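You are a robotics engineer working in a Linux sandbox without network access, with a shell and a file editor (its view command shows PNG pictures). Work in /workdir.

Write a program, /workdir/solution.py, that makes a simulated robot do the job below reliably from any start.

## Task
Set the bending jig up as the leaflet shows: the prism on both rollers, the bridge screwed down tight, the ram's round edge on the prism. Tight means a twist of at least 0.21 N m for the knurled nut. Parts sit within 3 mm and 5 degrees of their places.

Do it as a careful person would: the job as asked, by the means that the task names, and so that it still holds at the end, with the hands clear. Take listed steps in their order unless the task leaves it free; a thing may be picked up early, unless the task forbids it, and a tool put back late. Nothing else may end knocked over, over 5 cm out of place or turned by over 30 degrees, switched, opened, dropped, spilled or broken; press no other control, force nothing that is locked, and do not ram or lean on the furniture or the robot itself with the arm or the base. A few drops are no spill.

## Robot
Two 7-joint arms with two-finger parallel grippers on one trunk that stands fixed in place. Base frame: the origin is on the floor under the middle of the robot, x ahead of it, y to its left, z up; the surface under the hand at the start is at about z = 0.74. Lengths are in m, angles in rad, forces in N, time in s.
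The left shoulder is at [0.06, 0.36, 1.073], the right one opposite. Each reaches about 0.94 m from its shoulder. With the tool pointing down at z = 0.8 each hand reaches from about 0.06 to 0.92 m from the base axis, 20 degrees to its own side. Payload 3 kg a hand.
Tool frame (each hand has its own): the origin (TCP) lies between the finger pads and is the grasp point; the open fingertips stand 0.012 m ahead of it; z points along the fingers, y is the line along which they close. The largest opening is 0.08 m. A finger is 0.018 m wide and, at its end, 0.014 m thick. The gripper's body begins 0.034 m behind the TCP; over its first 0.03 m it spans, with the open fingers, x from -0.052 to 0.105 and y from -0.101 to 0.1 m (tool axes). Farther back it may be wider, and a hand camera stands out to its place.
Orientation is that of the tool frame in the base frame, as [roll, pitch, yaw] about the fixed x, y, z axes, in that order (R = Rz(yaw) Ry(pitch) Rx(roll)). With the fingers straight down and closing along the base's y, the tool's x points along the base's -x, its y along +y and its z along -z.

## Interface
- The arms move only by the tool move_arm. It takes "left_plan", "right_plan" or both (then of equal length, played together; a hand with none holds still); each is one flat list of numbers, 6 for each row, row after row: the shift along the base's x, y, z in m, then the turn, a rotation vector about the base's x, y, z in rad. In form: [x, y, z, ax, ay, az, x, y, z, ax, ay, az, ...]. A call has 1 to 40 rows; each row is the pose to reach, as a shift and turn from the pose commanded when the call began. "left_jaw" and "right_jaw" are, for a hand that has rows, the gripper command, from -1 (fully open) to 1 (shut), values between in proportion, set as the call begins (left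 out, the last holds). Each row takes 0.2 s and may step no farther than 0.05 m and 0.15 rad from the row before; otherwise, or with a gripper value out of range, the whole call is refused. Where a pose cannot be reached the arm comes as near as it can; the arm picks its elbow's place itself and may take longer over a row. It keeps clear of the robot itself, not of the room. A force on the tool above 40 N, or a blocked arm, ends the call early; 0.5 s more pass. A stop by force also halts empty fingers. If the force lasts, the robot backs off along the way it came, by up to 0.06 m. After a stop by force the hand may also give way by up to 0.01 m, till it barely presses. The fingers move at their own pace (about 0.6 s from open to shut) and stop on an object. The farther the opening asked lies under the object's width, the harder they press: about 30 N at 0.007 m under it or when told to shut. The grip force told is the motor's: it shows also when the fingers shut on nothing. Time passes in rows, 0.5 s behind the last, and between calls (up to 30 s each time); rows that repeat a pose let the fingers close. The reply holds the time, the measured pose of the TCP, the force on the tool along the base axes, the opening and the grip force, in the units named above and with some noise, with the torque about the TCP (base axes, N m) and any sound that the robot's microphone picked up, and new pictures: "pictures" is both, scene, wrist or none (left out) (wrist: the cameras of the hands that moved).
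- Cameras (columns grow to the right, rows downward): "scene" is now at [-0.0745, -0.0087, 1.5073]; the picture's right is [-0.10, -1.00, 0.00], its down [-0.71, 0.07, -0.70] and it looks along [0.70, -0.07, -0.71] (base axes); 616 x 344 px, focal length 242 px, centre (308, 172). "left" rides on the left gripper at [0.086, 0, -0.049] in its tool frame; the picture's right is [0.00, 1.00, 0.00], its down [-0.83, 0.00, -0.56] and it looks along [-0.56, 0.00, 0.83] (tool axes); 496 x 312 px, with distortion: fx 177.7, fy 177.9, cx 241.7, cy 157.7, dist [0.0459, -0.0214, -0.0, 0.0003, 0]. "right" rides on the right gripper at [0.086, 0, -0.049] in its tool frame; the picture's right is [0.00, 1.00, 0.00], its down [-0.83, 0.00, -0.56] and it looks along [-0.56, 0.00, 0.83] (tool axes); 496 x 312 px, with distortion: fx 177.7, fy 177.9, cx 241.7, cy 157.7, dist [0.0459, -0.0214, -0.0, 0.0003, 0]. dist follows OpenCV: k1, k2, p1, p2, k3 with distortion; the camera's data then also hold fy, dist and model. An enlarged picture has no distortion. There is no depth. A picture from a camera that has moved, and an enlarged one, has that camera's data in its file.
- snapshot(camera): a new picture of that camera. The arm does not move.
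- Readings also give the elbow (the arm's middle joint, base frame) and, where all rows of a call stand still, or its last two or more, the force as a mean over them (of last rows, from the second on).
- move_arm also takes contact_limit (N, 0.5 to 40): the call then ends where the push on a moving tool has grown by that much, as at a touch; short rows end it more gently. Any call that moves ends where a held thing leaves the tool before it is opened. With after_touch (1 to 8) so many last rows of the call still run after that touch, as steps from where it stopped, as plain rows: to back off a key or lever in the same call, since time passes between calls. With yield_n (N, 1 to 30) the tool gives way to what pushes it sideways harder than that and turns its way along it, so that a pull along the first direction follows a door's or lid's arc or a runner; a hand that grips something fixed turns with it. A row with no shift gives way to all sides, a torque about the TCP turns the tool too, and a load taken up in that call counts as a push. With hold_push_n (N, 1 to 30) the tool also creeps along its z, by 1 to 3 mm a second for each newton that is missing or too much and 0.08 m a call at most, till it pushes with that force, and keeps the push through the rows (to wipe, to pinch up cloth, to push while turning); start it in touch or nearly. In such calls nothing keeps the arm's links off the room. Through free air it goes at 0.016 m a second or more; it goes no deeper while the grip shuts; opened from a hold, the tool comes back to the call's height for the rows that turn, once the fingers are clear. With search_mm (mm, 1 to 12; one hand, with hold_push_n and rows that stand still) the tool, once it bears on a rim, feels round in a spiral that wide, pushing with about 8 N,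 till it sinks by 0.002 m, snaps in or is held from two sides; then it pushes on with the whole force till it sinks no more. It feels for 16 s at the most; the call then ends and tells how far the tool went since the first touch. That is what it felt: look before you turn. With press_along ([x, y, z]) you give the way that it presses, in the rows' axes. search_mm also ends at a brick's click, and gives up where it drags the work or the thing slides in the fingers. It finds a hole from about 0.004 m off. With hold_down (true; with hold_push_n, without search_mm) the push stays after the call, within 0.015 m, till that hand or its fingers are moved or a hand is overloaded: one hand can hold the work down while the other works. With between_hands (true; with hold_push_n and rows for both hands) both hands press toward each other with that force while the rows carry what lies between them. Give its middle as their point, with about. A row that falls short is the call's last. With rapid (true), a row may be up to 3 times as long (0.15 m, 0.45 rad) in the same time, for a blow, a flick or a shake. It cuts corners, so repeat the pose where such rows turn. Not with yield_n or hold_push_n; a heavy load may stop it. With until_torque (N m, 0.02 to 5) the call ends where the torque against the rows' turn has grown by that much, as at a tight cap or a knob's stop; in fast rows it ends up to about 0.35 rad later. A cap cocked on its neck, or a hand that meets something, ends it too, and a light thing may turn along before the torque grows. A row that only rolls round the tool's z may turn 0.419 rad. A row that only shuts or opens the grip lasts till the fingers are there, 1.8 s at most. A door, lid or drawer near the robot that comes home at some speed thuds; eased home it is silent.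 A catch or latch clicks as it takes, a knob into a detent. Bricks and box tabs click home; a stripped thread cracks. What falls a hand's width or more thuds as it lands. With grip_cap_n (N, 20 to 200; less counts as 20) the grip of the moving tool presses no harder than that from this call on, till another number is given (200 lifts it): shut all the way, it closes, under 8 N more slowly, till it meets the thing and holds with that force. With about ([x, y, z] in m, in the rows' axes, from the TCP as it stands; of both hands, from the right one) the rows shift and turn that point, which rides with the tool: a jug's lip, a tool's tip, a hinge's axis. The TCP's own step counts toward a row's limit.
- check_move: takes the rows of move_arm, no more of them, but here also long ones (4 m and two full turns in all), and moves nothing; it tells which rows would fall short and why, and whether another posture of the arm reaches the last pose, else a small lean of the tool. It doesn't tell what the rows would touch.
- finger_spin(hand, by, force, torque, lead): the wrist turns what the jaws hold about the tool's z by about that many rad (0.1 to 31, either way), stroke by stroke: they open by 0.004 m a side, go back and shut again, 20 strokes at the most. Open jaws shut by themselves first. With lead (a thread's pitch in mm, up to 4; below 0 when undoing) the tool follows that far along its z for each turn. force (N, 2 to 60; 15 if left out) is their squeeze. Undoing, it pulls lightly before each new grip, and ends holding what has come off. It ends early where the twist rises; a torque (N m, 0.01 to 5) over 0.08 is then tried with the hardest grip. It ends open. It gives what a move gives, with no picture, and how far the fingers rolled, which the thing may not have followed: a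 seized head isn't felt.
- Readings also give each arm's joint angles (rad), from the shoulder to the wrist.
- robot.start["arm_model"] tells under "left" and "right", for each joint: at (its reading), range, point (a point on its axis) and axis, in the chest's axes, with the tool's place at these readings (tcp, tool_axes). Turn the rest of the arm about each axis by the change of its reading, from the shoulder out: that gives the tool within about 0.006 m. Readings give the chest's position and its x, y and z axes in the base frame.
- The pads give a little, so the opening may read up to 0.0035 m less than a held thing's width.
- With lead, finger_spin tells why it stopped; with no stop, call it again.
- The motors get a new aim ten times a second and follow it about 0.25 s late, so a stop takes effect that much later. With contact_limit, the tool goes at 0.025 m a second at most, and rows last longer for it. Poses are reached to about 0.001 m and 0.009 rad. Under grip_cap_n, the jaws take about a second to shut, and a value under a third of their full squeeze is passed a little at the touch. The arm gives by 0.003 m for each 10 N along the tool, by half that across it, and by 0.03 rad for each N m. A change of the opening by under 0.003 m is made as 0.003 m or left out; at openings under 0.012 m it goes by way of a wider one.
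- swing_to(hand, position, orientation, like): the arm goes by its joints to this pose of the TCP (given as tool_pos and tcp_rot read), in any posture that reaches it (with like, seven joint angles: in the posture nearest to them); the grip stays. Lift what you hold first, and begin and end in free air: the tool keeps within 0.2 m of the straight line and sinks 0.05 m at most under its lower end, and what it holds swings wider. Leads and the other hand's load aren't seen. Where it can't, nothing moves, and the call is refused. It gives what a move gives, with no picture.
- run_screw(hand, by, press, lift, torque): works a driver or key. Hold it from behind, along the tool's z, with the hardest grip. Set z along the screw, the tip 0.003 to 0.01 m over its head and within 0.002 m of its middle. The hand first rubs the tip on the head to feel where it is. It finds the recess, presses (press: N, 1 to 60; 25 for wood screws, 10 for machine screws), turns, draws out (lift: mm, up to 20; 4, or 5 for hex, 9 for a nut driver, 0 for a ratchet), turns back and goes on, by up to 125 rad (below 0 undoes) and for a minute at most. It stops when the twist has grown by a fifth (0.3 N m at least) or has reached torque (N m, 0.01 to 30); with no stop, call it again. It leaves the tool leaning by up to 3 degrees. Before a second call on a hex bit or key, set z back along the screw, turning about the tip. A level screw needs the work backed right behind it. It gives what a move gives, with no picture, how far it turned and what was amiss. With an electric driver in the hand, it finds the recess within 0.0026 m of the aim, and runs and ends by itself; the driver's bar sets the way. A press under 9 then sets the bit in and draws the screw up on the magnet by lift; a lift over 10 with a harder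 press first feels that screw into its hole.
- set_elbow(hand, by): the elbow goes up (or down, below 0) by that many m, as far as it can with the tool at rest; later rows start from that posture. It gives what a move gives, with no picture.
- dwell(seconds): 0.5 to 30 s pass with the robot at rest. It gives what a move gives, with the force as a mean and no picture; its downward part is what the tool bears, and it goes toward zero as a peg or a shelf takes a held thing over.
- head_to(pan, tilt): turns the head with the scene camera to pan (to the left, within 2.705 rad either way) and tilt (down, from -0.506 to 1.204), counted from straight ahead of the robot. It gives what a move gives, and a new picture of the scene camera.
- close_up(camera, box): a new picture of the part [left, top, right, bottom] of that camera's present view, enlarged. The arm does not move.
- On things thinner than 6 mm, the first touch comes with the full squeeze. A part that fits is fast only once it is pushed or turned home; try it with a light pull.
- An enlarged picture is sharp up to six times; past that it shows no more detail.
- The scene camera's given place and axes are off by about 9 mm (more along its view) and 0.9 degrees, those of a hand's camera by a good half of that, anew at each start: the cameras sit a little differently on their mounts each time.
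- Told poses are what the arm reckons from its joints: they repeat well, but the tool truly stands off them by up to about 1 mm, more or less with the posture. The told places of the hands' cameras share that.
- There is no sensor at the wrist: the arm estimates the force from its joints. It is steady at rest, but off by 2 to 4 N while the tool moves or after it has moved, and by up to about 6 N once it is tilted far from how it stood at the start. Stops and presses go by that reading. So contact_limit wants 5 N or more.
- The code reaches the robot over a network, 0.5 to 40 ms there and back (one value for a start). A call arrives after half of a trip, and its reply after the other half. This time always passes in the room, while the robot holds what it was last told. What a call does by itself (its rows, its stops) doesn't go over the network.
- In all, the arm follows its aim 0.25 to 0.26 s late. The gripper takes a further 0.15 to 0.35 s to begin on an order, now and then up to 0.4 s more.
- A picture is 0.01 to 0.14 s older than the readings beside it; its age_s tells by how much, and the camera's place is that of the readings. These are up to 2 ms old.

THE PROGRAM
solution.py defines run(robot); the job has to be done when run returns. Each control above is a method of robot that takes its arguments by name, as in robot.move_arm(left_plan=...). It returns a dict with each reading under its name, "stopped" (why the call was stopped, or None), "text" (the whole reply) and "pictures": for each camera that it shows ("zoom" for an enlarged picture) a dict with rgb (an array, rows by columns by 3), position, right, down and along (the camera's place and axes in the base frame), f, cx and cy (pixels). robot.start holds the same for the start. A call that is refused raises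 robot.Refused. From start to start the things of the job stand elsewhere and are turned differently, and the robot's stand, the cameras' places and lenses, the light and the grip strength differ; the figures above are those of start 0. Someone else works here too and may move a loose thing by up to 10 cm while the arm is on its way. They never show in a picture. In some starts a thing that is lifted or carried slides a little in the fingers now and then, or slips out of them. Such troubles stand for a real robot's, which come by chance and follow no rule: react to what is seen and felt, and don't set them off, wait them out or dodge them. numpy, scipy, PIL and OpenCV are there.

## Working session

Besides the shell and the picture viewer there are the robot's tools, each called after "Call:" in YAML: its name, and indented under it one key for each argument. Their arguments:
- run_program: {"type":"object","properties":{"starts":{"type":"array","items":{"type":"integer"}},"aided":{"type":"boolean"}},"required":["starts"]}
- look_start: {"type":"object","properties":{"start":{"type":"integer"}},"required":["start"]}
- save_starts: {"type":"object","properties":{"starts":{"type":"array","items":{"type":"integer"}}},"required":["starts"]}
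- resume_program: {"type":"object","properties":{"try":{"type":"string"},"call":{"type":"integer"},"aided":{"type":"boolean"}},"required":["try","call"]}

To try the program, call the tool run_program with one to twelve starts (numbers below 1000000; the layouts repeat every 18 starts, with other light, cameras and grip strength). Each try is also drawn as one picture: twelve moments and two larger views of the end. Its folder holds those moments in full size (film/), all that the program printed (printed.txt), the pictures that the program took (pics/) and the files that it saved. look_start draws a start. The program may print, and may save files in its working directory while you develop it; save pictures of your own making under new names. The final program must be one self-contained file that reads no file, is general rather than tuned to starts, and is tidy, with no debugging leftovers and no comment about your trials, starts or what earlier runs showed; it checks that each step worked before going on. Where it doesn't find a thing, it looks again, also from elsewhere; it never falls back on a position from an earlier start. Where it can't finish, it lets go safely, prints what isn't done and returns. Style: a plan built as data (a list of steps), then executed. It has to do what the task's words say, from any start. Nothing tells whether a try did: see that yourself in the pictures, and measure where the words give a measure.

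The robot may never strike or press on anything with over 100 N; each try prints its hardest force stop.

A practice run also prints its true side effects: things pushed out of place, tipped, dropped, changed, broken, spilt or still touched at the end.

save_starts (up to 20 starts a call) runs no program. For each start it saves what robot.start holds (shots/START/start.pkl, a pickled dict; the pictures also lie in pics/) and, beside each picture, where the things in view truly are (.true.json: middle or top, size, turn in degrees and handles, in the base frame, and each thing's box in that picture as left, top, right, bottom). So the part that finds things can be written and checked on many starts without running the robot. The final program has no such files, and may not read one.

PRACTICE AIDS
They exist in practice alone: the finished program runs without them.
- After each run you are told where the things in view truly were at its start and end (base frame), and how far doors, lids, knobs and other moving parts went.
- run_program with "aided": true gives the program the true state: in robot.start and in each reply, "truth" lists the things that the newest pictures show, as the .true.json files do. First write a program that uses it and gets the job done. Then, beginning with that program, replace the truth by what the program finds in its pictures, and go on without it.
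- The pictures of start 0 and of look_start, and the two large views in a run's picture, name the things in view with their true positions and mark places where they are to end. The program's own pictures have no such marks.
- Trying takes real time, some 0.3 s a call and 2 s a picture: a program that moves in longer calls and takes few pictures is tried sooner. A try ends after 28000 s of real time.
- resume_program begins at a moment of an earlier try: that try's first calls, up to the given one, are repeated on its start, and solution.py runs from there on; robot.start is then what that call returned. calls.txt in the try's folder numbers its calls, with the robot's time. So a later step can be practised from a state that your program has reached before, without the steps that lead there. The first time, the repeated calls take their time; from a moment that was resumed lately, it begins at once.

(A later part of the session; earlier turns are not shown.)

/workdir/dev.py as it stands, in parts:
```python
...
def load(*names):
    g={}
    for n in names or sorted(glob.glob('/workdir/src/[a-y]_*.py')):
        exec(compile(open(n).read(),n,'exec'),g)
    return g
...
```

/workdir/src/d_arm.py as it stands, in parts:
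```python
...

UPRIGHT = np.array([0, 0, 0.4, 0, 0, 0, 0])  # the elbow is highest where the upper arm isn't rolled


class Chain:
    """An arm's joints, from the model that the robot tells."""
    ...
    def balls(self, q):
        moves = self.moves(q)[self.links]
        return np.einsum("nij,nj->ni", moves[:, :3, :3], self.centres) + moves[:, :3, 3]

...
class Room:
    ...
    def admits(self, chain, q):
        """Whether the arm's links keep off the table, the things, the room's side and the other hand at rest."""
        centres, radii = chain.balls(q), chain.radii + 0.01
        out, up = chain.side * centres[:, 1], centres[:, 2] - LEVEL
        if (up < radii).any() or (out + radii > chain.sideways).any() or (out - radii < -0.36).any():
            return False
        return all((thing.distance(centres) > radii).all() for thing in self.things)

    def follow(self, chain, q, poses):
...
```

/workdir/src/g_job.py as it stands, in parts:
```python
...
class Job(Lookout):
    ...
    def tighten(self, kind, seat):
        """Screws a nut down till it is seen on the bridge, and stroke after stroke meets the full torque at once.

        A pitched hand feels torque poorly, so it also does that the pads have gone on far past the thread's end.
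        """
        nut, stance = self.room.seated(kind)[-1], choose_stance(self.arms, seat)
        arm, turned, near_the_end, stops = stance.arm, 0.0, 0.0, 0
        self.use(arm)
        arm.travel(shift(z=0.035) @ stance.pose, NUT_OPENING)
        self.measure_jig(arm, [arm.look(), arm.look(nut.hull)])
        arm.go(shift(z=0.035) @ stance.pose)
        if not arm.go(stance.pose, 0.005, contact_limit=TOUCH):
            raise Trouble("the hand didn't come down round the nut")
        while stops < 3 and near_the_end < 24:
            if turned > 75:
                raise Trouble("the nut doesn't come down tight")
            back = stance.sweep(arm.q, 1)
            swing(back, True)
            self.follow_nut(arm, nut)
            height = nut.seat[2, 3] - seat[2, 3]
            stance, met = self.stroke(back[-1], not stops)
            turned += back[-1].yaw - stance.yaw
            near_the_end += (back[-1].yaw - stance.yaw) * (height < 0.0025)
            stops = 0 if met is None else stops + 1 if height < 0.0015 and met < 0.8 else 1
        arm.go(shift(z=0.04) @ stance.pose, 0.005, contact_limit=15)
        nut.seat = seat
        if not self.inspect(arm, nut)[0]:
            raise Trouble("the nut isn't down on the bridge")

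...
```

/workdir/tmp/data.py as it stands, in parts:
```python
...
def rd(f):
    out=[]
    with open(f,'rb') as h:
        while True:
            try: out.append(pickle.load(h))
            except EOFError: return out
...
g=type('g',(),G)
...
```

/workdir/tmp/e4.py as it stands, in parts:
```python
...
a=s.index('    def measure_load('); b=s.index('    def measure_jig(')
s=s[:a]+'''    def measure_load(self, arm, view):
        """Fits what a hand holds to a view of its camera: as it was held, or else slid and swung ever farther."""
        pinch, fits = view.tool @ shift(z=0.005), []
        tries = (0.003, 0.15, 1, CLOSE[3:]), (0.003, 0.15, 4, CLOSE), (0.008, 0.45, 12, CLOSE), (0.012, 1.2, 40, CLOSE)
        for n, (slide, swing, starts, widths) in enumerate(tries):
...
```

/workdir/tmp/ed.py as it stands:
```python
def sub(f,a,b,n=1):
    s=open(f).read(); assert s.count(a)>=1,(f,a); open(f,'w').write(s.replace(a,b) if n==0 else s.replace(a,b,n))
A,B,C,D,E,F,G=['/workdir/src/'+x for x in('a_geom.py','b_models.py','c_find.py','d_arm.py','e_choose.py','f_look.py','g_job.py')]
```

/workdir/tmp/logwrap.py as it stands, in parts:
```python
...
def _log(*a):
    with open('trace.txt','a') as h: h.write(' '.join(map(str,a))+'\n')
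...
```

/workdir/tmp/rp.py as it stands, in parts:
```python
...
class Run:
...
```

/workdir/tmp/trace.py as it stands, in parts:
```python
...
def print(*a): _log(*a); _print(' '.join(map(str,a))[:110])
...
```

View /workdir/runs/043_start2/film/10_509s.png

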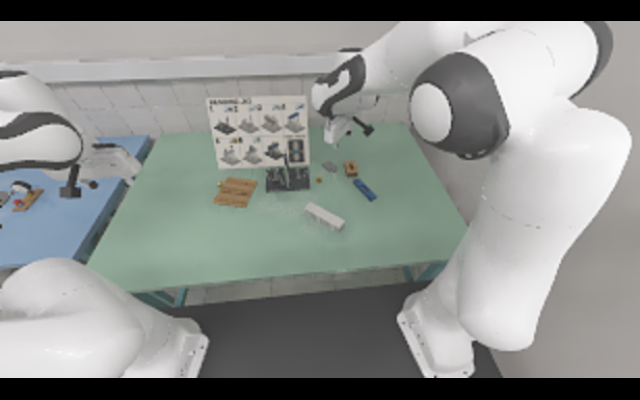

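```bash
cd /workdir/tmp && cat > w1.py <<'EOF'
from rp import *
np.set_printoptions(precision=3,suppress=True,linewidth=200)
r=Run('043_start2'); a=r.job.arms[1]; ch=a.chain
print(ch.sideways, ch.shoulder, ch.at)
for q in ([1.05,-0.79,-0.85,2.7,-0.64,1.11,0.68],[0.78,-0.82,-0.91,2.68,-0.68,1.14,0.38],ch.at):
    b=ch.balls(np.array(q)); print(np.c_[b,ch.radii, ch.side*b[:,1]+ch.radii][[0,4,5,6]])
EOF
OMP_NUM_THREADS=1 python3 w1.py; cat trace.py | head -70; sed -n 225,268p ../runs/043_start2/calls.txt
```

```text
0.7 [ 0.06  -0.36   1.073] [ 0.241 -0.042  0.077  2.341  0.003  0.841  0.315]
[[ 0.021 -0.552  1.334  0.085  0.637]
 [ 0.224 -0.45   1.301  0.065  0.515]
 [ 0.175 -0.49   1.331  0.065  0.555]
 [ 0.126 -0.53   1.362  0.065  0.595]]
[[-0.034 -0.545  1.326  0.085  0.63 ]
 [ 0.191 -0.51   1.296  0.065  0.575]
 [ 0.132 -0.534  1.325  0.065  0.599]
 [ 0.072 -0.558  1.353  0.065  0.623]]
[[ 0.125 -0.338  1.392  0.085  0.423]
 [ 0.329 -0.271  1.311  0.065  0.336]
 [ 0.28  -0.287  1.358  0.065  0.352]
 [ 0.23  -0.303  1.404  0.065  0.368]]
def _pv(T): return np.round(np.r_[T[:3,3]*1000,np.degrees(rotvec(T))],1).tolist()
def _ds(T):
    y,l=yaw_and_lean(T); return '%s yaw %.0f lean %.0f'%(np.round(T[:3,3]*1000,1).tolist(),np.degrees(y),np.degrees(np.linalg.norm(l)))
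SPY=[None]; DEPTH=[0]
_print=print
def print(*a): _log(*a); _print(' '.join(map(str,a))[:110])
def _p(*a): _log('%4d %4.0f'%(SPY[0].n,SPY[0].clock),' '*DEPTH[0]+' '.join(str(x) for x in a))
def _err(t):
    tr=[x for x in (SPY[0].truth or []) if KINDS.get(x['name'])==t.kind]
    if not tr and t.kind in('jig','leaflet'): tr=[x for x in (SPY[0].start.get('truth') or []) if KINDS.get(x['name'])==t.kind]
    if not tr: return ''
    u=min(tr,key=lambda x:np.linalg.norm(np.array(x['centre'])-t.middle))
    return 'err %s tilt %s'%(np.round((t.middle-u['centre'])*1000,1).tolist(),u['tilt'])
def _th(t): return '%s %s yaw %.0f tilt %.0f %s'%(t.kind,np.round(t.middle*1000,1).tolist(),np.degrees(heading(t.pose[:,0])),np.degrees(angle_between(t.pose[:3,2],Z)),_err(t))
def _wrap(cls,name,after=None,before=None):
    f=getattr(cls,name) if cls else globals()[name]
    def w(*a,**k):
        old=SPY[0].tag; SPY[0].tag=name
        if before: _p(name,'>',before(*a,**k))
        DEPTH[0]+=1; t0=time.process_time()
        try: r=f(*a,**k)
        finally: DEPTH[0]-=1; SPY[0].tag=old
        if after:
            s=after(r,*a,**k)
            if s is not None: _p(name,s,'(cpu %.0f)'%(time.process_time()-t0) if time.process_time()-t0>8 else '')
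        return r
    if cls: setattr(cls,name,w)
    else: globals()[name]=w
LAST=[None]
def _ref(r,*a,**k): LAST[0]=np.round(r,2).tolist()
_wrap(None,'refine',_ref)
_wrap(None,'calibrate',lambda r,v,j,*a:'%s mount %s jig %s'%(np.round(r,2),_pv(v[0].mount.pose),_th(j)))
_wrap(None,'choose_grip',lambda r,*a,**k:r and '%s %s > %s op %.0f %s'%(r.arm.hand,_ds(r.grasp),_ds(r.goal@r.pose),r.opening*1000,'rough' if a[4:] else '') or 'NONE')
_wrap(None,'choose_stance',lambda r,*a:'%s %s'%(r[0].hand,np.degrees(r[2:]).round()))
_wrap(None,'misfit',lambda r,t,p:'%.1f mm %.1f deg %s sup %s'%(r[0]*1000,np.degrees(r[1]),np.round((t.middle-t.at(p).middle)*1000,1),LAST[0]))
_wrap(Lookout,'survey',lambda r,s,k:'\n      '.join(['']+[_th(t) for t in s.room.things if t.kind in k and t.seat is None]))
_wrap(Lookout,'measure',lambda r,s,p,v,gs:'%s %s %s'%(r,np.round([supports([Edges(w,p,.001,s.room.besides(p)+w.hand)])[0] for w in (p.views if r else [v])],2).tolist(),_th(p))); _wrap(Lookout,'study',lambda *a:'done',lambda *a:''); _wrap(Job,'push',lambda *a:'done',lambda *a:'')
_wrap(None,'choose_push',lambda r,*a,**k:r and '%s %s by %s'%(r.arm.hand,_ds(r.grasp),np.round((r.goal-r.part.pose)[:3,3],3)) or 'NONE')
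_wrap(Lookout,'measure_load',lambda r,s,a,v:'%s %s %s'%(LAST[0],_pv(a.load.pose),_err(a.load.at(v.tool@a.load.pose))))
_wrap(Lookout,'measure_jig',lambda r,s,a,v,*x:'%s d %s %s tool %s'%(LAST[0],_pv(inv(a.jig)@s.room.jig.pose),_err(s.room.jig),_ds(v[0].tool)))
_wrap(Lookout,'inspect',lambda r,*a:'%s %s'%(r[0],'' if r[0] else _th(r[1])))
_wrap(Lookout,'follow_nut',lambda r,s,a,n:'gap %.1f %s h %.1f d %s'%(a.gap*1000,LAST[0],(n.seat[2,3]-NUT_Z)*1000,np.round((n.jig.place-a.jig[:3,3])*1000,1)[:2]))
_wrap(Job,'stroke',lambda r,s,st,q:'turn %.1f met %s grip %s'%(st.yaw-r[0].yaw,r[1] and round(r[1],1),SPY[0].grip))
_wrap(Lookout,'check_jig',lambda r,s:'%s %s'%(LAST[0],_th(s.room.jig)))
_wrap(Job,'hover',lambda r,*a:r); _wrap(Job,'take',lambda r,s,g:'%s gap %.1f'%(r,g.arm.gap*1000))
_wrap(Job,'aim',lambda r,*a:_ds(r)); _wrap(Job,'insert',lambda r,s,a,seat:'%s F %s'%(_ds(a.pose),a.force))
_wrap(Job,'recover',lambda *a:'done',lambda *a:''); _wrap(Job,'set_down',lambda *a:'done',lambda *a:''); _wrap(Arm,"relax",lambda r,a,q,T:"%s wanted %s"%(a.q,q is not None and q.round(2))); _wrap(Job,"nudge",lambda r,*a:r)
_wrap(Arm,'move',lambda r,a,p,*x,**k:None if r and 'hold_push_n' not in k or 'torque grew' in (a.stop or '') else '%s %s rows %d at %s short %.1f mm %.2f F %s T %s q %s'%(r,k,len(p),_ds(a.pose),apart(a.pose,p[-1])[0]*1000,apart(a.pose,p[-1])[1],a.force,a.torque,a.q.round(2)))
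for _i,_s in enumerate(PLAN):
    def _mk(s):
        def f(job,*a):
            _p('=====',s.name)
            try: pickle.dump([(t.kind,t.pose,t.seat) for t in job.room.things]+[[(x.camera.mount.pose,x.jig) for x in job.arms]],open('state_%03d.pkl'%SPY[0].n,'wb'))
            except Exception as e: print(e)
            try: return s.action(job,*a)
            except Exception as e:
                if not isinstance(e,Trouble): _log(traceback.format_exc())
                raise
        return f
    PLAN[_i]=_s._replace(action=_mk(_s))
_run=run
def run(robot):
    SPY[0]=Spy(robot)
    try: _run(SPY[0])
    except Exception: print(traceback.format_exc())
225 443.6 s move_arm
226 443.6 s snapshot
227 446.7 s move_arm
228 446.7 s snapshot
229 450.9 s move_arm
230 450.9 s snapshot
231 451.8 s close_up
232 454.2 s move_arm
233 454.2 s snapshot
234 455.1 s close_up
235 458.9 s move_arm
236 458.9 s close_up
237 462.6 s close_up
238 467.0 s close_up
239 474.0 s close_up
240 477.5 s close_up
241 481.1 s snapshot
242 481.8 s close_up
243 481.9 s close_up
244 483.9 s move_arm
245 483.9 s snapshot
246 486.7 s move_arm
247 486.7 s snapshot
248 489.6 s move_arm
249 489.6 s snapshot
250 493.4 s move_arm
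251 493.4 s snapshot
252 495.9 s move_arm
253 495.9 s snapshot
254 500.8 s move_arm
255 502.9 s move_arm
256 502.9 s snapshot
257 505.7 s move_arm
258 505.7 s snapshot
259 508.6 s move_arm
260 508.6 s snapshot
261 509.5 s close_up
262 513.2 s move_arm
263 513.2 s snapshot
264 516.2 s move_arm
265 516.2 s snapshot
266 519.3 s move_arm
267 521.1 s move_arm
268 522.5 s move_arm
```

```bash
cd /workdir/tmp && sed -n 1,60p logwrap.py; grep -l "blocked" ../runs/*/trace.txt
```

```text
import pickle, time, traceback
def _log(*a):
    with open('trace.txt','a') as h: h.write(' '.join(map(str,a))+'\n')
class Spy:
    """Development wrapper: logs pictures, readings and truth."""
    def __init__(s,robot):
        s._r=robot; s.start=robot.start; s.Refused=robot.Refused; s.log=[]; s.truth=robot.start.get('truth'); s.n=0; s.tag=''; s.clock=0; s.grip=0
        pickle.dump(robot.start,open('start.pkl','wb'))
    def __getattr__(s,name):
        def call(**kw):
            r=getattr(s._r,name)(**kw); s.n+=1; s.clock=r.get('clock',s.clock)
            pics=r.get('pictures') or {}
            if kw.get('until_torque'): s.grip=max(r.get('left_finger_force',0),r.get('right_finger_force',0))
            if pics:
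                s.truth=r.get('truth')
                e=dict(n=s.n,cam=kw.get('camera'),tag=s.tag,truth=s.truth,reply={k:v for k,v in r.items() if k not in('pictures','text','truth')})
                pickle.dump(e,open('pics.pkl','ab'))
            if r.get('stopped') and 'torque grew' not in r['stopped']: _log('   [%d t=%.0f] STOP'%(s.n,s.clock),r['stopped'][:90])
            if r.get('heard'): _log('   [%d t=%.0f] HEARD'%(s.n,s.clock),r['heard'])
            return r
        return call
KINDS={'support roller':'roller','concrete prism':'prism','blue bridge':'bridge','loading ram':'ram','knurled nut':'nut','parts board':'board','wooden holder':'holder','bending jig base':'jig','leaflet':'leaflet'}
def true_thing(t):
    k=KINDS[t['name']]; yaw=deg(t['yaw']); c=np.array(t['centre'])
    R=rot(Z*yaw)
    if k=='ram': R=R@rot(Y*deg(t['tilt']))
    if k=='roller': R=rot(Z*(yaw+np.pi/2))@rot(Z*np.pi/2)
    if k=='roller': R=rot(Z*yaw)
    mid=SHAPES[k].bounds.mean(axis=0)
    if k=='board': mid=np.array([0,0,0.01])
    return Thing(k,SHAPES[k],frame(c-R@mid,R))
../runs/026_start16/trace.txt
../runs/043_start2/trace.txt
```

```bash
cd /workdir/tmp && grep -n "blocked" ../runs/026_start16/trace.txt | cut -c1-250; cat > w2.py <<'EOF'
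from data import *
np.set_printoptions(precision=2,suppress=True,linewidth=200)
for d in sorted(glob.glob('/workdir/runs/03[0-9]_start*')+glob.glob('/workdir/runs/029_start*')+glob.glob('/workdir/runs/043_start*')):
    if not os.path.exists(d+'/pics.pkl'): continue
    M=rd(d+'/pics.pkl'); out=[]
    for h,s in (('left',1),('right',-1)):
        e=np.array([m['reply'][h+'_elbow'] for m in M if h+'_elbow' in m['reply']]); q=np.array([m['reply'][h+'_joint angles'] for m in M if h+'_elbow' in m['reply']])
        if not len(e): continue
        k=np.argmax(s*e[:,1]); out.append('%s max out %.3f (n=%d %s) elbow %s roll %.2f | frac>0.48: %.2f'%(h[0],s*e[k,1],M[k]['n'],M[k]['tag'][:10],e[k],q[k,2],(s*e[:,1]>0.48).mean()))
    print(d[14:],*out)
EOF
OMP_NUM_THREADS=1 python3 w2.py | cut -c1-230
```

```text
529:   [560 t=1183] STOP stopped in row 12 (right hand): the arm was blocked; the commanded pose is now the measure
531:stand the ram on the prism: the right arm stopped on its way (stopped in row 12 (right hand): the arm was blocked; the commanded pose is now the measured one)
533:   [562 t=1186] STOP stopped in row 2 (right hand): the arm was blocked; the commanded pose is now the measured
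535:stand the ram on the prism: the right arm stopped on its way (stopped in row 2 (right hand): the arm was blocked; the commanded pose is now the measured one)
034_start144
034_start145
034_start146
034_start147
034_start149
034_start150
034_start151
034_start152
034_start153
034_start154
034_start155
034_start156
039_start144
043_start0
043_start10
043_start2
043_start3
043_start4
043_start6
043_start7
043_start9
```

```bash
cd /workdir/tmp && sed -n 524,540p ../runs/026_start16/trace.txt | cut -c1-250; python3 - <<'EOF'
from data import *
M=rd('/workdir/runs/043_start2/pics.pkl'); print(M[30]['reply'].keys())
EOF
```

```text
 554 1169 set_down > 
   [557 t=0] STOP hack: the held thing left the tool
 557 1173  move False HACK ram at [556.9, -200.8, 825.5] yaw 15 lean 1
stand the ram on the prism: the right arm stopped on its way (hack drop)
 557 1173 recover > 
   [560 t=1183] STOP stopped in row 12 (right hand): the arm was blocked; the commanded pose is now the measure
 560 1183  move False {} rows 13 at [446.7, -441.0, 1020.6] yaw 3 lean 0 short 64.8 mm 0.05 F [-0.3  1.6  1.2] T [-0.08 -0.17  0.04] q [-2.24  0.8   2.1   2.58 -0.74  1.16  0.32] 
stand the ram on the prism: the right arm stopped on its way (stopped in row 12 (right hand): the arm was blocked; the commanded pose is now the measured one)
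 560 1183 recover > 
   [562 t=1186] STOP stopped in row 2 (right hand): the arm was blocked; the commanded pose is now the measured
 562 1186  move False {} rows 4 at [443.9, -447.6, 1019.7] yaw 3 lean 1 short 57.6 mm 0.06 F [-1.4  1.4 -2.7] T [-0.22 -0.22  0.14] q [-2.29  0.76  2.13  2.58 -0.72  1.14  0.28] 
stand the ram on the prism: the right arm stopped on its way (stopped in row 2 (right hand): the arm was blocked; the commanded pose is now the measured one)
 562 1186 recover > 
 565 1188  check_jig [0.93] jig [707.9, 39.2, 810.0] yaw -90 tilt 0 err [-0.1, -0.8, 0.0] tilt 0 
 567 1188  survey 
      board [624.2, 289.1, 750.0] yaw -111 tilt 0 err [-0.8, -0.9, 0.0] tilt 0
      holder [743.7, -250.6, 754.0] yaw 90 tilt 0 
dict_keys(['stopped', 'taken'])
```

```bash
cd /workdir/tmp && cat p1.py | head -60; python3 - <<'EOF'
from data import *
np.set_printoptions(precision=2,suppress=True,linewidth=200)
for f in sorted(glob.glob('/workdir/shots/*/start.pkl'),key=lambda f:int(f.split('/')[-2]))[:20]:
    s=pickle.load(open(f,'rb')); print(f.split('/')[-2],np.array(s['left_elbow']),np.array(s['right_elbow']),np.array(s['left_tool_pos']),np.array(s['right_tool_pos']))
ch=g.Chain(s,'right'); print(ch.balls(np.array([-2.24,0.8,2.1,2.58,-0.74,1.16,0.32]))[0])
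EOF
```

```text
from data import *
import time
W=pickle.load(open('/workdir/tmp/worlds.pkl','rb'))
def mkjob(n):
    st,T,area=W[n]; job=g.Job(type('R',(),dict(start=st))); room=job.room; room.things=[g.Thing(k,g.SHAPES[k],p) for k,p in T]; room.jig=room.things[0]; room.area=area
    if room.jig.pose[0,1]<0: room.jig.pose=room.jig.pose@g.turn(g.Z,np.pi)
    for a in job.arms:
        way=g.route(g.Room(),a.chain,a.q,a.pose,a.rest,a.parts(.08)); a.q=way[1]; a.reading=a.aim=a.rest
    return job
def world(n): j=mkjob(n); return j.room,j.arms
def desc(T):
    y,l=g.yaw_and_lean(T); return '%.0f/%.0f'%(np.degrees(y),np.degrees(np.linalg.norm(l)))
def dry(job,full):
    room,arms=job.room,job.arms; out=[]
    def bring_out(p):
        c=g.choose_grip(arms,[p],g.free_poses(room,p),0.05,True) or g.choose_slide(arms,p)
        if c: out.append('%s %s %s %s>%s %s'%('RELAY' if c.width else 'SLIDE',p.kind,c.arm.hand[0],desc(c.grasp),desc(c.goal@c.pose),np.round((c.pose if c.width else c.goal-p.pose)[:3,3]*1000))); p.pose=c.goal
        else: out.append('STUCK %s %s'%(p.kind,np.round(p.middle,3)))
        return bool(c)
    job.bring_out=bring_out; job.make_room(list(g.SEATS.values())); out.append('::')
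    for kind,seat in g.SEATS.values():
        for _ in range(3):
            c=job.grip_for(room.loose(kind),seat)
            if c or not bring_out(room.loose(kind)[0]): break
        p=c.part if c else room.loose(kind)[0]
        if full or not c: out.append(kind[:3]+(' %s %s>%s'%(c.arm.hand[0],desc(c.grasp),desc(c.goal@c.pose)) if c else ' NONE'))
        room.swap(p,g.Seated(kind,room.jig,seat))
    return ' | '.join(out)
if __name__=='__main__':
  for n in [int(a) for a in sys.argv[1:]] or range(18):
    t0=time.time(); print(n,dry(mkjob(n),len(sys.argv)>1),'%.0fs'%(time.time()-t0),flush=True)
0 [0.12 0.34 1.39] [ 0.15 -0.35  1.39] [0.54 0.21 1.01] [ 0.59 -0.31  1.03]
1 [0.1  0.36 1.4 ] [ 0.16 -0.34  1.38] [0.55 0.33 1.04] [ 0.62 -0.22  1.08]
2 [0.14 0.34 1.39] [ 0.13 -0.34  1.39] [0.56 0.24 1.01] [ 0.53 -0.2   0.99]
3 [0.11 0.36 1.4 ] [ 0.14 -0.33  1.39] [0.55 0.34 1.02] [ 0.56 -0.2   1.  ]
4 [0.12 0.34 1.39] [ 0.06 -0.35  1.4 ] [0.52 0.2  0.99] [ 0.5  -0.2   1.09]
5 [0.03 0.35 1.4 ] [ 0.07 -0.35  1.4 ] [0.48 0.25 1.05] [ 0.5  -0.18  1.06]
6 [0.08 0.35 1.4 ] [ 0.07 -0.35  1.4 ] [0.5  0.16 1.08] [ 0.51 -0.28  1.03]
7 [0.19 0.33 1.37] [ 0.08 -0.36  1.4 ] [0.65 0.21 1.09] [ 0.55 -0.34  1.1 ]
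8 [0.06 0.35 1.4 ] [ 0.22 -0.31  1.35] [0.34 0.68 0.99] [ 0.66 -0.14  1.05]
9 [0.03 0.35 1.4 ] [ 0.17 -0.32  1.38] [0.48 0.28 1.07] [ 0.59 -0.17  1.02]
10 [0.17 0.33 1.38] [ 0.17 -0.35  1.38] [0.61 0.22 1.02] [ 0.63 -0.28  1.06]
11 [0.09 0.35 1.4 ] [ 0.18 -0.32  1.37] [0.54 0.26 1.05] [ 0.61 -0.14  1.05]
12 [0.09 0.35 1.4 ] [ 0.14 -0.34  1.39] [0.55 0.28 1.07] [ 0.58 -0.22  1.06]
13 [0.21 0.32 1.36] [ 0.01 -0.36  1.4 ] [0.66 0.18 1.05] [ 0.44 -0.27  1.01]
14 [0.12 0.36 1.39] [ 0.11 -0.34  1.4 ] [0.56 0.34 1.03] [ 0.53 -0.21  1.03]
15 [0.09 0.35 1.4 ] [ 0.13 -0.35  1.39] [0.51 0.18 1.05] [ 0.59 -0.31  1.05]
16 [-0.03  0.36  1.39] [ 0.2  -0.31  1.37] [0.43 0.29 1.07] [ 0.61 -0.14  0.99]
17 [0.12 0.35 1.39] [ 0.11 -0.34  1.4 ] [0.56 0.26 1.05] [ 0.53 -0.19  1.02]
[-0.01 -0.56  1.32]
```

```bash
cd /workdir/tmp && cp -r ../src src043 && (OMP_NUM_THREADS=1 python3 p1.py 0 1 2 3 4 5 6 7 8 > p1_a1.txt & OMP_NUM_THREADS=1 python3 p1.py 9 10 11 12 13 14 15 16 17 > p1_a2.txt; wait) && python3 - <<'EOF'
from ed import *
sub(D,'''        if (up < radii).any() or (out + radii > chain.sideways).any() or (out - radii < -0.36).any():
            return False''','''        if (up < radii).any() or (out + radii > chain.sideways).any() or (out - radii < -0.36).any():
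            return False
        if out[0] > ELBOW_ROOM:
            return False''')
sub(D,'''UPRIGHT = np.array([0, 0, 0.4, 0, 0, 0, 0])  # the elbow is highest where the upper arm isn't rolled
''','''UPRIGHT = np.array([0, 0, 0.4, 0, 0, 0, 0])  # the elbow is highest where the upper arm isn't rolled
ELBOW_ROOM = 0.5  # how far to its side an elbow may swing, as the cameras don't show what stands there
''')
EOF
(OMP_NUM_THREADS=1 python3 p1.py 0 1 2 3 4 5 6 7 8 > p1_b1.txt & OMP_NUM_THREADS=1 python3 p1.py 9 10 11 12 13 14 15 16 17 > p1_b2.txt; wait); diff <(cat p1_a1.txt p1_a2.txt | sed 's/ [0-9]*s$//') <(cat p1_b1.txt p1_b2.txt | sed 's/ [0-9]*s$//') | cut -c1-330; cat p1_b1.txt p1_b2.txt | awk '{print $1,$NF}' | tr '\n' ' '
```

```text
0 5s 1 4s 2 4s 3 5s 4 7s 5 6s 6 4s 7 4s 8 4s 9 4s 10 4s 11 4s 12 5s 13 7s 14 3s 15 10s 16 4s 17 4s 
```

```bash
cd /workdir && cat build.sh dev.sh && cd tmp && python3 - <<'EOF'
from ed import *
sub(G,'''        A pitched hand feels torque poorly, so it also does that the pads have gone on far past the thread's end.
''','''        A pitched hand feels torque poorly, so the nut also counts as tight once the pads have slipped round it for
        long after its thread must have ended.
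''')
s=open('logwrap.py').read()
s=s.replace("            pics=r.get('pictures') or {}\n","""            pics=r.get('pictures') or {}
            for h,k in (('left',1),('right',-1)):
                if h+'_elbow' in r and k*r[h+'_elbow'][1]>max(0.47,s.__dict__.get('out'+h,0)+0.01):
                    s.__dict__['out'+h]=k*r[h+'_elbow'][1]; _log('   [%d t=%.0f] ELBOW'%(s.n,s.clock),h,r[h+'_elbow'],s.tag)
""")
open('logwrap.py','w').write(s)
EOF
cd .. && sh dev.sh && awk 'length>120{print FILENAME":"FNR": "length}' src/*.py; cat tmp/odd2.py
```

```text
cd /workdir; cat src/[a-y]_*.py > solution.py; python3 -c "import solution"
cd /workdir; cat src/[a-y]_*.py tmp/logwrap.py tmp/trace.py $1 > solution.py; python3 -c "import solution"
src/b_models.py:45: 123
src/c_find.py:17: 123
src/c_find.py:36: 122
src/c_find.py:165: 121
src/e_choose.py:196: 121
src/f_look.py:90: 121
src/f_look.py:179: 122
src/f_look.py:230: 121
# odd2.py RUNPREFIX [width] : irregular lines, each pattern at most twice
import sys,glob,re,collections
w=int(sys.argv[2]) if len(sys.argv)>2 else 150
for d in sorted(glob.glob('/workdir/runs/'+sys.argv[1]+'*')):
    try: L=open(d+'/trace.txt').read().split('\n')
    except Exception: continue
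    t=[l for l in L if re.match(r' *\d+ +\d+ ',l)]
    print('####',d.split('/')[-1],L[-2][:60],t[-1][:10]); c=collections.Counter()
    for i,l in enumerate(L[:-2]):
        if re.search(r"^[a-zA-Z]|(take|inspect|measure) False|relax|move False \{\} .*short [0-9][0-9]|Error|contact_limit': (15|20)|STOP (?!.*(contact|touch|hack))",l) and 'hack' not in l:
            k=re.sub(r'[-\d. \[\],]+','#',l); c[k]+=1
            if c[k]<=1: print(i+1,l[:w])
```

Call:
run_program:
  starts: [158,159,160,161,162,163,164,165,166,167,168,169]
  aided: true

```text
start 158: the program ran to its end; ended at 616 s after 385 calls; force stops 0; side effects: none; picture: runs/044_start158/film.png
truly, at the start (base frame, m): support roller middle [0.731, 0.316, 0.761], turned -98.0 degrees; support roller middle [0.722, 0.255, 0.761], turned -98.0 degrees; concrete prism middle [0.506, -0.096, 0.76], turned 123.0 degrees; blue bridge middle [0.864, -0.192, 0.749], turned -3.0 degrees; loading ram middle [0.639, -0.319, 0.75], turned -131.0 degrees; knurled nut middle [0.831, 0.114, 0.747], turned 177.0 degrees; knurled nut middle [0.604, 0.397, 0.747], turned -58.0 degrees; bending jig base middle [0.708, 0.04, 0.81], turned -90.0 degrees; wooden holder middle [0.743, -0.25, 0.754], turned -90.0 degrees; parts board middle [0.761, 0.281, 0.75], turned -98.0 degrees
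truly, at the end (base frame, m): support roller middle [0.708, -0.01, 0.78], turned -90.0 degrees; support roller middle [0.708, 0.09, 0.78], turned -90.0 degrees; concrete prism middle [0.707, 0.041, 0.805], turned 90.0 degrees; blue bridge middle [0.708, 0.04, 0.854], turned -90.0 degrees; loading ram middle [0.708, 0.04, 0.863], turned 90.0 degrees; knurled nut middle [0.66, 0.04, 0.87], turned 137.0 degrees; knurled nut middle [0.756, 0.04, 0.87], turned -96.0 degrees
The jig is set up.

start 159: the program ran to its end; ended at 887 s after 453 calls; force stops 0; side effects: none; picture: runs/044_start159/film.png
truly, at the start (base frame, m): support roller middle [0.717, 0.264, 0.761], turned -76.0 degrees; support roller middle [0.732, 0.205, 0.761], turned -76.0 degrees; concrete prism middle [0.543, -0.241, 0.76], turned -88.0 degrees; blue bridge middle [0.572, -0.057, 0.749], turned 17.0 degrees; loading ram middle [0.744, -0.391, 0.75], turned -13.0 degrees; knurled nut middle [0.811, -0.046, 0.747], turned 163.0 degrees; knurled nut middle [0.507, 0.163, 0.747], turned 148.0 degrees; wooden holder middle [0.743, -0.3, 0.754], turned -90.0 degrees; parts board middle [0.759, 0.243, 0.75], turned -76.0 degrees; bending jig base middle [0.708, -0.01, 0.81], turned -90.0 degrees
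truly, at the end (base frame, m): support roller middle [0.708, -0.061, 0.78], turned -90.0 degrees; support roller middle [0.709, 0.039, 0.78], turned -90.0 degrees; concrete prism middle [0.708, -0.011, 0.805], turned -90.0 degrees; blue bridge middle [0.708, -0.011, 0.854], turned 90.0 degrees; loading ram middle [0.708, -0.01, 0.863], turned -90.0 degrees; knurled nut middle [0.756, -0.011, 0.87], turned 153.0 degrees; knurled nut middle [0.66, -0.01, 0.87], turned 118.0 degrees
lay the left roller in its saddle: the roller doesn't sit right
stand the ram on the prism: the right arm stopped on its way (stopped in row 33 (right hand): the held thing l
stand the ram on the prism: the ram didn't come up (stopped in row 5 (right hand): the held thing left the too
The jig is set up.

start 160: the program ran to its end; ended at 667 s after 434 calls; force stops 0; side effects: none; picture: runs/044_start160/film.png
truly, at the start (base frame, m): support roller middle [0.603, 0.331, 0.761], turned -111.0 degrees; support roller middle [0.581, 0.274, 0.761], turned -111.0 degrees; concrete prism middle [0.489, 0.086, 0.76], turned -161.0 degrees; blue bridge middle [0.474, -0.129, 0.749], turned -161.0 degrees; loading ram middle [0.683, -0.126, 0.75], turned -103.0 degrees; knurled nut middle [0.886, 0.315, 0.747], turned 1.0 degrees; knurled nut middle [0.672, 0.274, 0.755], turned -7.0 degrees; parts board middle [0.625, 0.29, 0.75], turned -111.0 degrees; wooden holder middle [0.743, -0.25, 0.754], turned -90.0 degrees; bending jig base middle [0.708, 0.04, 0.81], turned -90.0 degrees; leaflet middle [0.935, 0.01, 0.873], turned -99.0 degrees
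truly, at the end (base frame, m): support roller middle [0.708, -0.01, 0.78], turned -90.0 degrees; support roller middle [0.707, 0.09, 0.78], turned -90.0 degrees; concrete prism middle [0.707, 0.04, 0.805], turned 90.0 degrees; blue bridge middle [0.708, 0.039, 0.854], turned -90.0 degrees; loading ram middle [0.708, 0.04, 0.863], turned 90.0 degrees; knurled nut middle [0.66, 0.04, 0.87], turned -43.0 degrees; knurled nut middle [0.756, 0.04, 0.87], turned -94.0 degrees; parts board middle [0.625, 0.29, 0.75], turned -111.0 degrees
set the bridge on the posts: the bridge didn't come up (stopped in row 5 (left hand): the held thing left the 
set the bridge on the posts: the left arm stopped on its way (stopped in row 6 (left hand): the held thing lef
The jig is set up.

start 161: the program ran to its end; ended at 716 s after 430 calls; force stops 0; side effects: none; picture: runs/044_start161/film.png
truly, at the start (base frame, m): support roller middle [0.577, 0.252, 0.761], turned -91.0 degrees; support roller middle [0.576, 0.191, 0.761], turned -91.0 degrees; concrete prism middle [0.436, 0.056, 0.76], turned 107.0 degrees; blue bridge middle [0.407, -0.238, 0.749], turned 50.0 degrees; loading ram middle [0.509, -0.366, 0.75], turned -119.0 degrees; knurled nut middle [0.695, 0.28, 0.751], turned -84.0 degrees; knurled nut middle [0.433, 0.202, 0.747], turned 128.0 degrees; parts board middle [0.612, 0.221, 0.75], turned -91.0 degrees; bending jig base middle [0.608, -0.01, 0.81], turned -90.0 degrees; wooden holder middle [0.643, -0.3, 0.754], turned -90.0 degrees; leaflet middle [0.852, -0.054, 0.873], turned -105.0 degrees
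truly, at the end (base frame, m): support roller middle [0.607, -0.06, 0.78], turned -91.0 degrees; support roller middle [0.608, 0.04, 0.78], turned -91.0 degrees; concrete prism middle [0.606, -0.009, 0.805], turned 90.0 degrees; blue bridge middle [0.607, -0.01, 0.854], turned 89.0 degrees; loading ram middle [0.607, -0.01, 0.863], turned 89.0 degrees; knurled nut middle [0.559, -0.01, 0.87], turned -135.0 degrees; knurled nut middle [0.655, -0.01, 0.87], turned 111.0 degrees; wooden holder middle [0.643, -0.3, 0.754], turned -90.0 degrees; parts board middle [0.612, 0.222, 0.75], turned -91.0 degrees
lay the right roller in its saddle: the roller didn't come up (stopped in row 8 (left hand): the held thing le
lay the right roller in its saddle: the roller didn't come up (stopped in row 6 (left hand): the held thing le
The jig is set up.

start 162: the program ran to its end; ended at 812 s after 505 calls; force stops 0; side effects: none; picture: runs/044_start162/film.png
truly, at the start (base frame, m): support roller middle [0.646, 0.282, 0.761], turned -101.0 degrees; support roller middle [0.635, 0.222, 0.761], turned -101.0 degrees; concrete prism middle [0.63, -0.34, 0.76], turned 69.0 degrees; blue bridge middle [0.751, -0.205, 0.749], turned 106.0 degrees; loading ram middle [0.535, -0.081, 0.75], turned -71.0 degrees; knurled nut middle [0.53, 0.081, 0.747], turned -88.0 degrees; knurled nut middle [0.815, 0.137, 0.747], turned 62.0 degrees; parts board middle [0.675, 0.245, 0.75], turned -101.0 degrees; wooden holder middle [0.793, -0.3, 0.754], turned -90.0 degrees
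truly, at the end (base frame, m): support roller middle [0.758, -0.061, 0.78], turned -90.0 degrees; support roller middle [0.758, 0.04, 0.78], turned -90.0 degrees; concrete prism middle [0.757, -0.011, 0.805], turned 90.0 degrees; blue bridge middle [0.758, -0.01, 0.854], turned 90.0 degrees; loading ram middle [0.758, -0.009, 0.863], turned 90.0 degrees; knurled nut middle [0.806, -0.01, 0.87], turned -116.0 degrees; knurled nut middle [0.71, -0.01, 0.87], turned 4.0 degrees
lay the left roller in its saddle: the left arm stopped on its way (stopped in row 4 (left hand): the held thi
lay the left roller in its saddle: the roller doesn't sit right
The jig is set up.

start 163: the program ran to its end; ended at 687 s after 421 calls; force stops 0; side effects: none; picture: runs/044_start163/film.png
truly, at the start (base frame, m): support roller middle [0.655, 0.3, 0.761], turned -91.0 degrees; support roller middle [0.654, 0.238, 0.761], turned -91.0 degrees; concrete prism middle [0.817, -0.364, 0.76], turned 148.0 degrees; blue bridge middle [0.512, 0.127, 0.749], turned 4.0 degrees; loading ram middle [0.444, -0.129, 0.75], turned -117.0 degrees; knurled nut middle [0.49, 0.232, 0.747], turned 171.0 degrees; knurled nut middle [0.516, 0.337, 0.747], turned 3.0 degrees; parts board middle [0.69, 0.268, 0.75], turned -91.0 degrees; wooden holder middle [0.743, -0.25, 0.754], turned -90.0 degrees; bending jig base middle [0.708, 0.04, 0.81], turned -90.0 degrees
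truly, at the end (base frame, m): support roller middle [0.708, -0.01, 0.78], turned -90.0 degrees; concrete prism middle [0.708, 0.04, 0.805], turned -90.0 degrees; blue bridge middle [0.708, 0.04, 0.854], turned 90.0 degrees; loading ram middle [0.708, 0.04, 0.863], turned -90.0 degrees; knurled nut middle [0.66, 0.04, 0.87], turned 133.0 degrees; knurled nut middle [0.756, 0.04, 0.87], turned -44.0 degrees; parts board middle [0.69, 0.268, 0.75], turned -91.0 degrees
stand the ram on the prism: the right arm stopped on its way (stopped in row 19 (right hand): the held thing l
The jig is set up.

start 164: the program ran to its end; ended at 753 s after 433 calls; force stops 0; side effects: none; picture: runs/044_start164/film.png
truly, at the start (base frame, m): support roller middle [0.586, 0.299, 0.761], turned -105.0 degrees; support roller middle [0.57, 0.239, 0.761], turned -105.0 degrees; concrete prism middle [0.431, -0.095, 0.76], turned 49.0 degrees; blue bridge middle [0.567, -0.286, 0.749], turned -65.0 degrees; loading ram middle [0.722, -0.158, 0.75], turned -151.0 degrees; knurled nut middle [0.652, 0.328, 0.752], turned 175.0 degrees; knurled nut middle [0.639, -0.097, 0.747], turned 94.0 degrees; wooden holder middle [0.693, -0.25, 0.754], turned -90.0 degrees; parts board middle [0.612, 0.26, 0.75], turned -105.0 degrees; bending jig base middle [0.658, 0.04, 0.81], turned -90.0 degrees; leaflet middle [0.853, 0.144, 0.873], turned -91.0 degrees
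truly, at the end (base frame, m): support roller middle [0.658, 0.09, 0.78], turned 90.0 degrees; concrete prism middle [0.658, 0.039, 0.805], turned 89.0 degrees; blue bridge middle [0.658, 0.04, 0.854], turned -91.0 degrees; loading ram middle [0.658, 0.04, 0.863], turned 89.0 degrees; knurled nut middle [0.61, 0.04, 0.87], turned -40.0 degrees; knurled nut middle [0.706, 0.039, 0.87], turned 84.0 degrees; parts board middle [0.611, 0.261, 0.75], turned -105.0 degrees
lay the left roller in its saddle: the left arm stopped on its way (stopped in row 5 (left hand): the held thi
set a nut on the far post: the right arm stopped on its way (stopped in row 4 (right hand): the held thing lef
set a nut on the near post: the left arm stopped on its way (stopped in row 14 (left hand): the held thing lef
The jig is set up.

start 165: the program ran to its end; ended at 590 s after 364 calls; force stops 0; side effects: none; picture: runs/044_start165/film.png
truly, at the start (base frame, m): support roller middle [0.526, 0.283, 0.761], turned -102.0 degrees; support roller middle [0.514, 0.223, 0.761], turned -102.0 degrees; concrete prism middle [0.467, -0.214, 0.76], turned 149.0 degrees; blue bridge middle [0.787, -0.173, 0.749], turned 37.0 degrees; loading ram middle [0.488, -0.067, 0.75], turned -2.0 degrees; knurled nut middle [0.53, -0.002, 0.747], turned 13.0 degrees; knurled nut middle [0.59, 0.284, 0.755], turned 22.0 degrees; parts board middle [0.554, 0.246, 0.75], turned -102.0 degrees; bending jig base middle [0.658, -0.01, 0.81], turned -90.0 degrees; wooden holder middle [0.693, -0.3, 0.754], turned -90.0 degrees
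truly, at the end (base frame, m): support roller middle [0.658, -0.06, 0.78], turned -90.0 degrees; support roller middle [0.658, 0.04, 0.78], turned -90.0 degrees; concrete prism middle [0.657, -0.009, 0.805], turned -90.0 degrees; blue bridge middle [0.658, -0.01, 0.854], turned 90.0 degrees; loading ram middle [0.658, -0.01, 0.863], turned 91.0 degrees; knurled nut middle [0.61, -0.01, 0.87], turned 1.0 degrees; knurled nut middle [0.706, -0.01, 0.87], turned -18.0 degrees; parts board middle [0.554, 0.246, 0.75], turned -102.0 degrees; wooden holder middle [0.693, -0.3, 0.754], turned -90.0 degrees
The jig is set up.

start 166: the program ran to its end; ended at 644 s after 412 calls; force stops 0; side effects: none; picture: runs/044_start166/film.png
truly, at the start (base frame, m): support roller middle [0.532, 0.209, 0.761], turned -113.0 degrees; support roller middle [0.508, 0.152, 0.761], turned -113.0 degrees; concrete prism middle [0.475, -0.028, 0.76], turned -47.0 degrees; blue bridge middle [0.595, -0.322, 0.749], turned -158.0 degrees; loading ram middle [0.793, -0.027, 0.75], turned 101.0 degrees; knurled nut middle [0.712, 0.206, 0.747], turned -151.0 degrees; knurled nut middle [0.772, 0.101, 0.747], turned -149.0 degrees; bending jig base middle [0.658, -0.06, 0.81], turned -90.0 degrees; parts board middle [0.552, 0.167, 0.75], turned -113.0 degrees; wooden holder middle [0.693, -0.35, 0.754], turned -90.0 degrees; leaflet middle [0.961, -0.087, 0.873], turned -89.0 degrees
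truly, at the end (base frame, m): support roller middle [0.656, -0.11, 0.78], turned -91.0 degrees; support roller middle [0.657, -0.01, 0.78], turned -91.0 degrees; concrete prism middle [0.657, -0.06, 0.805], turned -91.0 degrees; blue bridge middle [0.656, -0.06, 0.854], turned -91.0 degrees; loading ram middle [0.656, -0.059, 0.863], turned 89.0 degrees; knurled nut middle [0.705, -0.061, 0.87], turned 173.0 degrees; knurled nut middle [0.609, -0.06, 0.87], turned 156.0 degrees; wooden holder middle [0.693, -0.35, 0.754], turned -90.0 degrees
The jig is set up.

start 167: the program ran to its end; ended at 854 s after 528 calls; force stops 0; side effects: none; picture: runs/044_start167/film.png
truly, at the start (base frame, m): support roller middle [0.774, 0.224, 0.761], turned -94.0 degrees; support roller middle [0.769, 0.163, 0.761], turned -94.0 degrees; concrete prism middle [0.623, -0.276, 0.76], turned -85.0 degrees; blue bridge middle [0.878, -0.119, 0.749], turned 8.0 degrees; loading ram middle [0.59, -0.121, 0.75], turned -36.0 degrees; knurled nut middle [0.654, 0.012, 0.747], turned 81.0 degrees; knurled nut middle [0.606, 0.184, 0.747], turned 161.0 degrees; wooden holder middle [0.793, -0.3, 0.754], turned -90.0 degrees; bending jig base middle [0.758, -0.01, 0.81], turned -90.0 degrees
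truly, at the end (base frame, m): support roller middle [0.758, -0.061, 0.78], turned -90.0 degrees; support roller middle [0.758, 0.039, 0.78], turned -90.0 degrees; concrete prism middle [0.757, -0.011, 0.805], turned -90.0 degrees; blue bridge middle [0.757, -0.01, 0.854], turned -90.0 degrees; loading ram middle [0.757, -0.01, 0.863], turned 90.0 degrees; knurled nut middle [0.709, -0.01, 0.87], turned 23.0 degrees; knurled nut middle [0.805, -0.01, 0.87], turned 99.0 degrees
set a nut on the far post: the left arm stopped on its way (stopped in row 3 (left hand): the held thing left 
set a nut on the near post: the left arm stopped on its way (stopped in row 7 (left hand): the held thing left
The jig is set up.

start 168: the program ran to its end; ended at 656 s after 389 calls; force stops 0; side effects: none; picture: runs/044_start168/film.png
truly, at the start (base frame, m): support roller middle [0.725, 0.157, 0.761], turned -87.0 degrees; support roller middle [0.728, 0.095, 0.761], turned -87.0 degrees; concrete prism middle [0.623, -0.101, 0.76], turned -78.0 degrees; blue bridge middle [0.548, -0.275, 0.749], turned -138.0 degrees; loading ram middle [0.812, -0.295, 0.75], turned 126.0 degrees; knurled nut middle [0.845, 0.143, 0.75], turned -76.0 degrees; knurled nut middle [0.632, 0.077, 0.747], turned 93.0 degrees; parts board middle [0.761, 0.128, 0.75], turned -87.0 degrees; wooden holder middle [0.793, -0.4, 0.754], turned -90.0 degrees; bending jig base middle [0.758, -0.11, 0.81], turned -90.0 degrees
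truly, at the end (base frame, m): support roller middle [0.75, -0.059, 0.78], turned -87.0 degrees; support roller middle [0.755, -0.16, 0.78], turned -88.0 degrees; concrete prism middle [0.752, -0.11, 0.805], turned -88.0 degrees; blue bridge middle [0.752, -0.11, 0.854], turned -87.0 degrees; loading ram middle [0.752, -0.109, 0.863], turned 93.0 degrees; knurled nut middle [0.705, -0.112, 0.87], turned -113.0 degrees; knurled nut middle [0.801, -0.107, 0.87], turned 54.0 degrees
screw the near nut tight: the jig has shifted
The jig is set up.

start 169: the program ran to its end; ended at 632 s after 388 calls; force stops 0; side effects: none; picture: runs/044_start169/film.png
truly, at the start (base frame, m): support roller middle [0.676, 0.234, 0.761], turned -81.0 degrees; support roller middle [0.686, 0.174, 0.761], turned -81.0 degrees; concrete prism middle [0.625, -0.239, 0.76], turned -38.0 degrees; blue bridge middle [0.461, -0.289, 0.749], turned 37.0 degrees; loading ram middle [0.768, -0.218, 0.75], turned 62.0 degrees; knurled nut middle [0.431, 0.034, 0.747], turned 140.0 degrees; knurled nut middle [0.661, 0.092, 0.747], turned -124.0 degrees; wooden holder middle [0.693, -0.35, 0.754], turned -90.0 degrees; parts board middle [0.716, 0.209, 0.75], turned -81.0 degrees; bending jig base middle [0.658, -0.06, 0.81], turned -90.0 degrees
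truly, at the end (base frame, m): support roller middle [0.658, -0.11, 0.78], turned -90.0 degrees; concrete prism middle [0.658, -0.061, 0.805], turned 90.0 degrees; blue bridge middle [0.658, -0.06, 0.854], turned 90.0 degrees; loading ram middle [0.658, -0.059, 0.863], turned -90.0 degrees; knurled nut middle [0.706, -0.06, 0.87], turned 107.0 degrees; knurled nut middle [0.61, -0.06, 0.87], turned -142.0 degrees; wooden holder middle [0.693, -0.35, 0.754], turned -90.0 degrees
The jig is set up.
```

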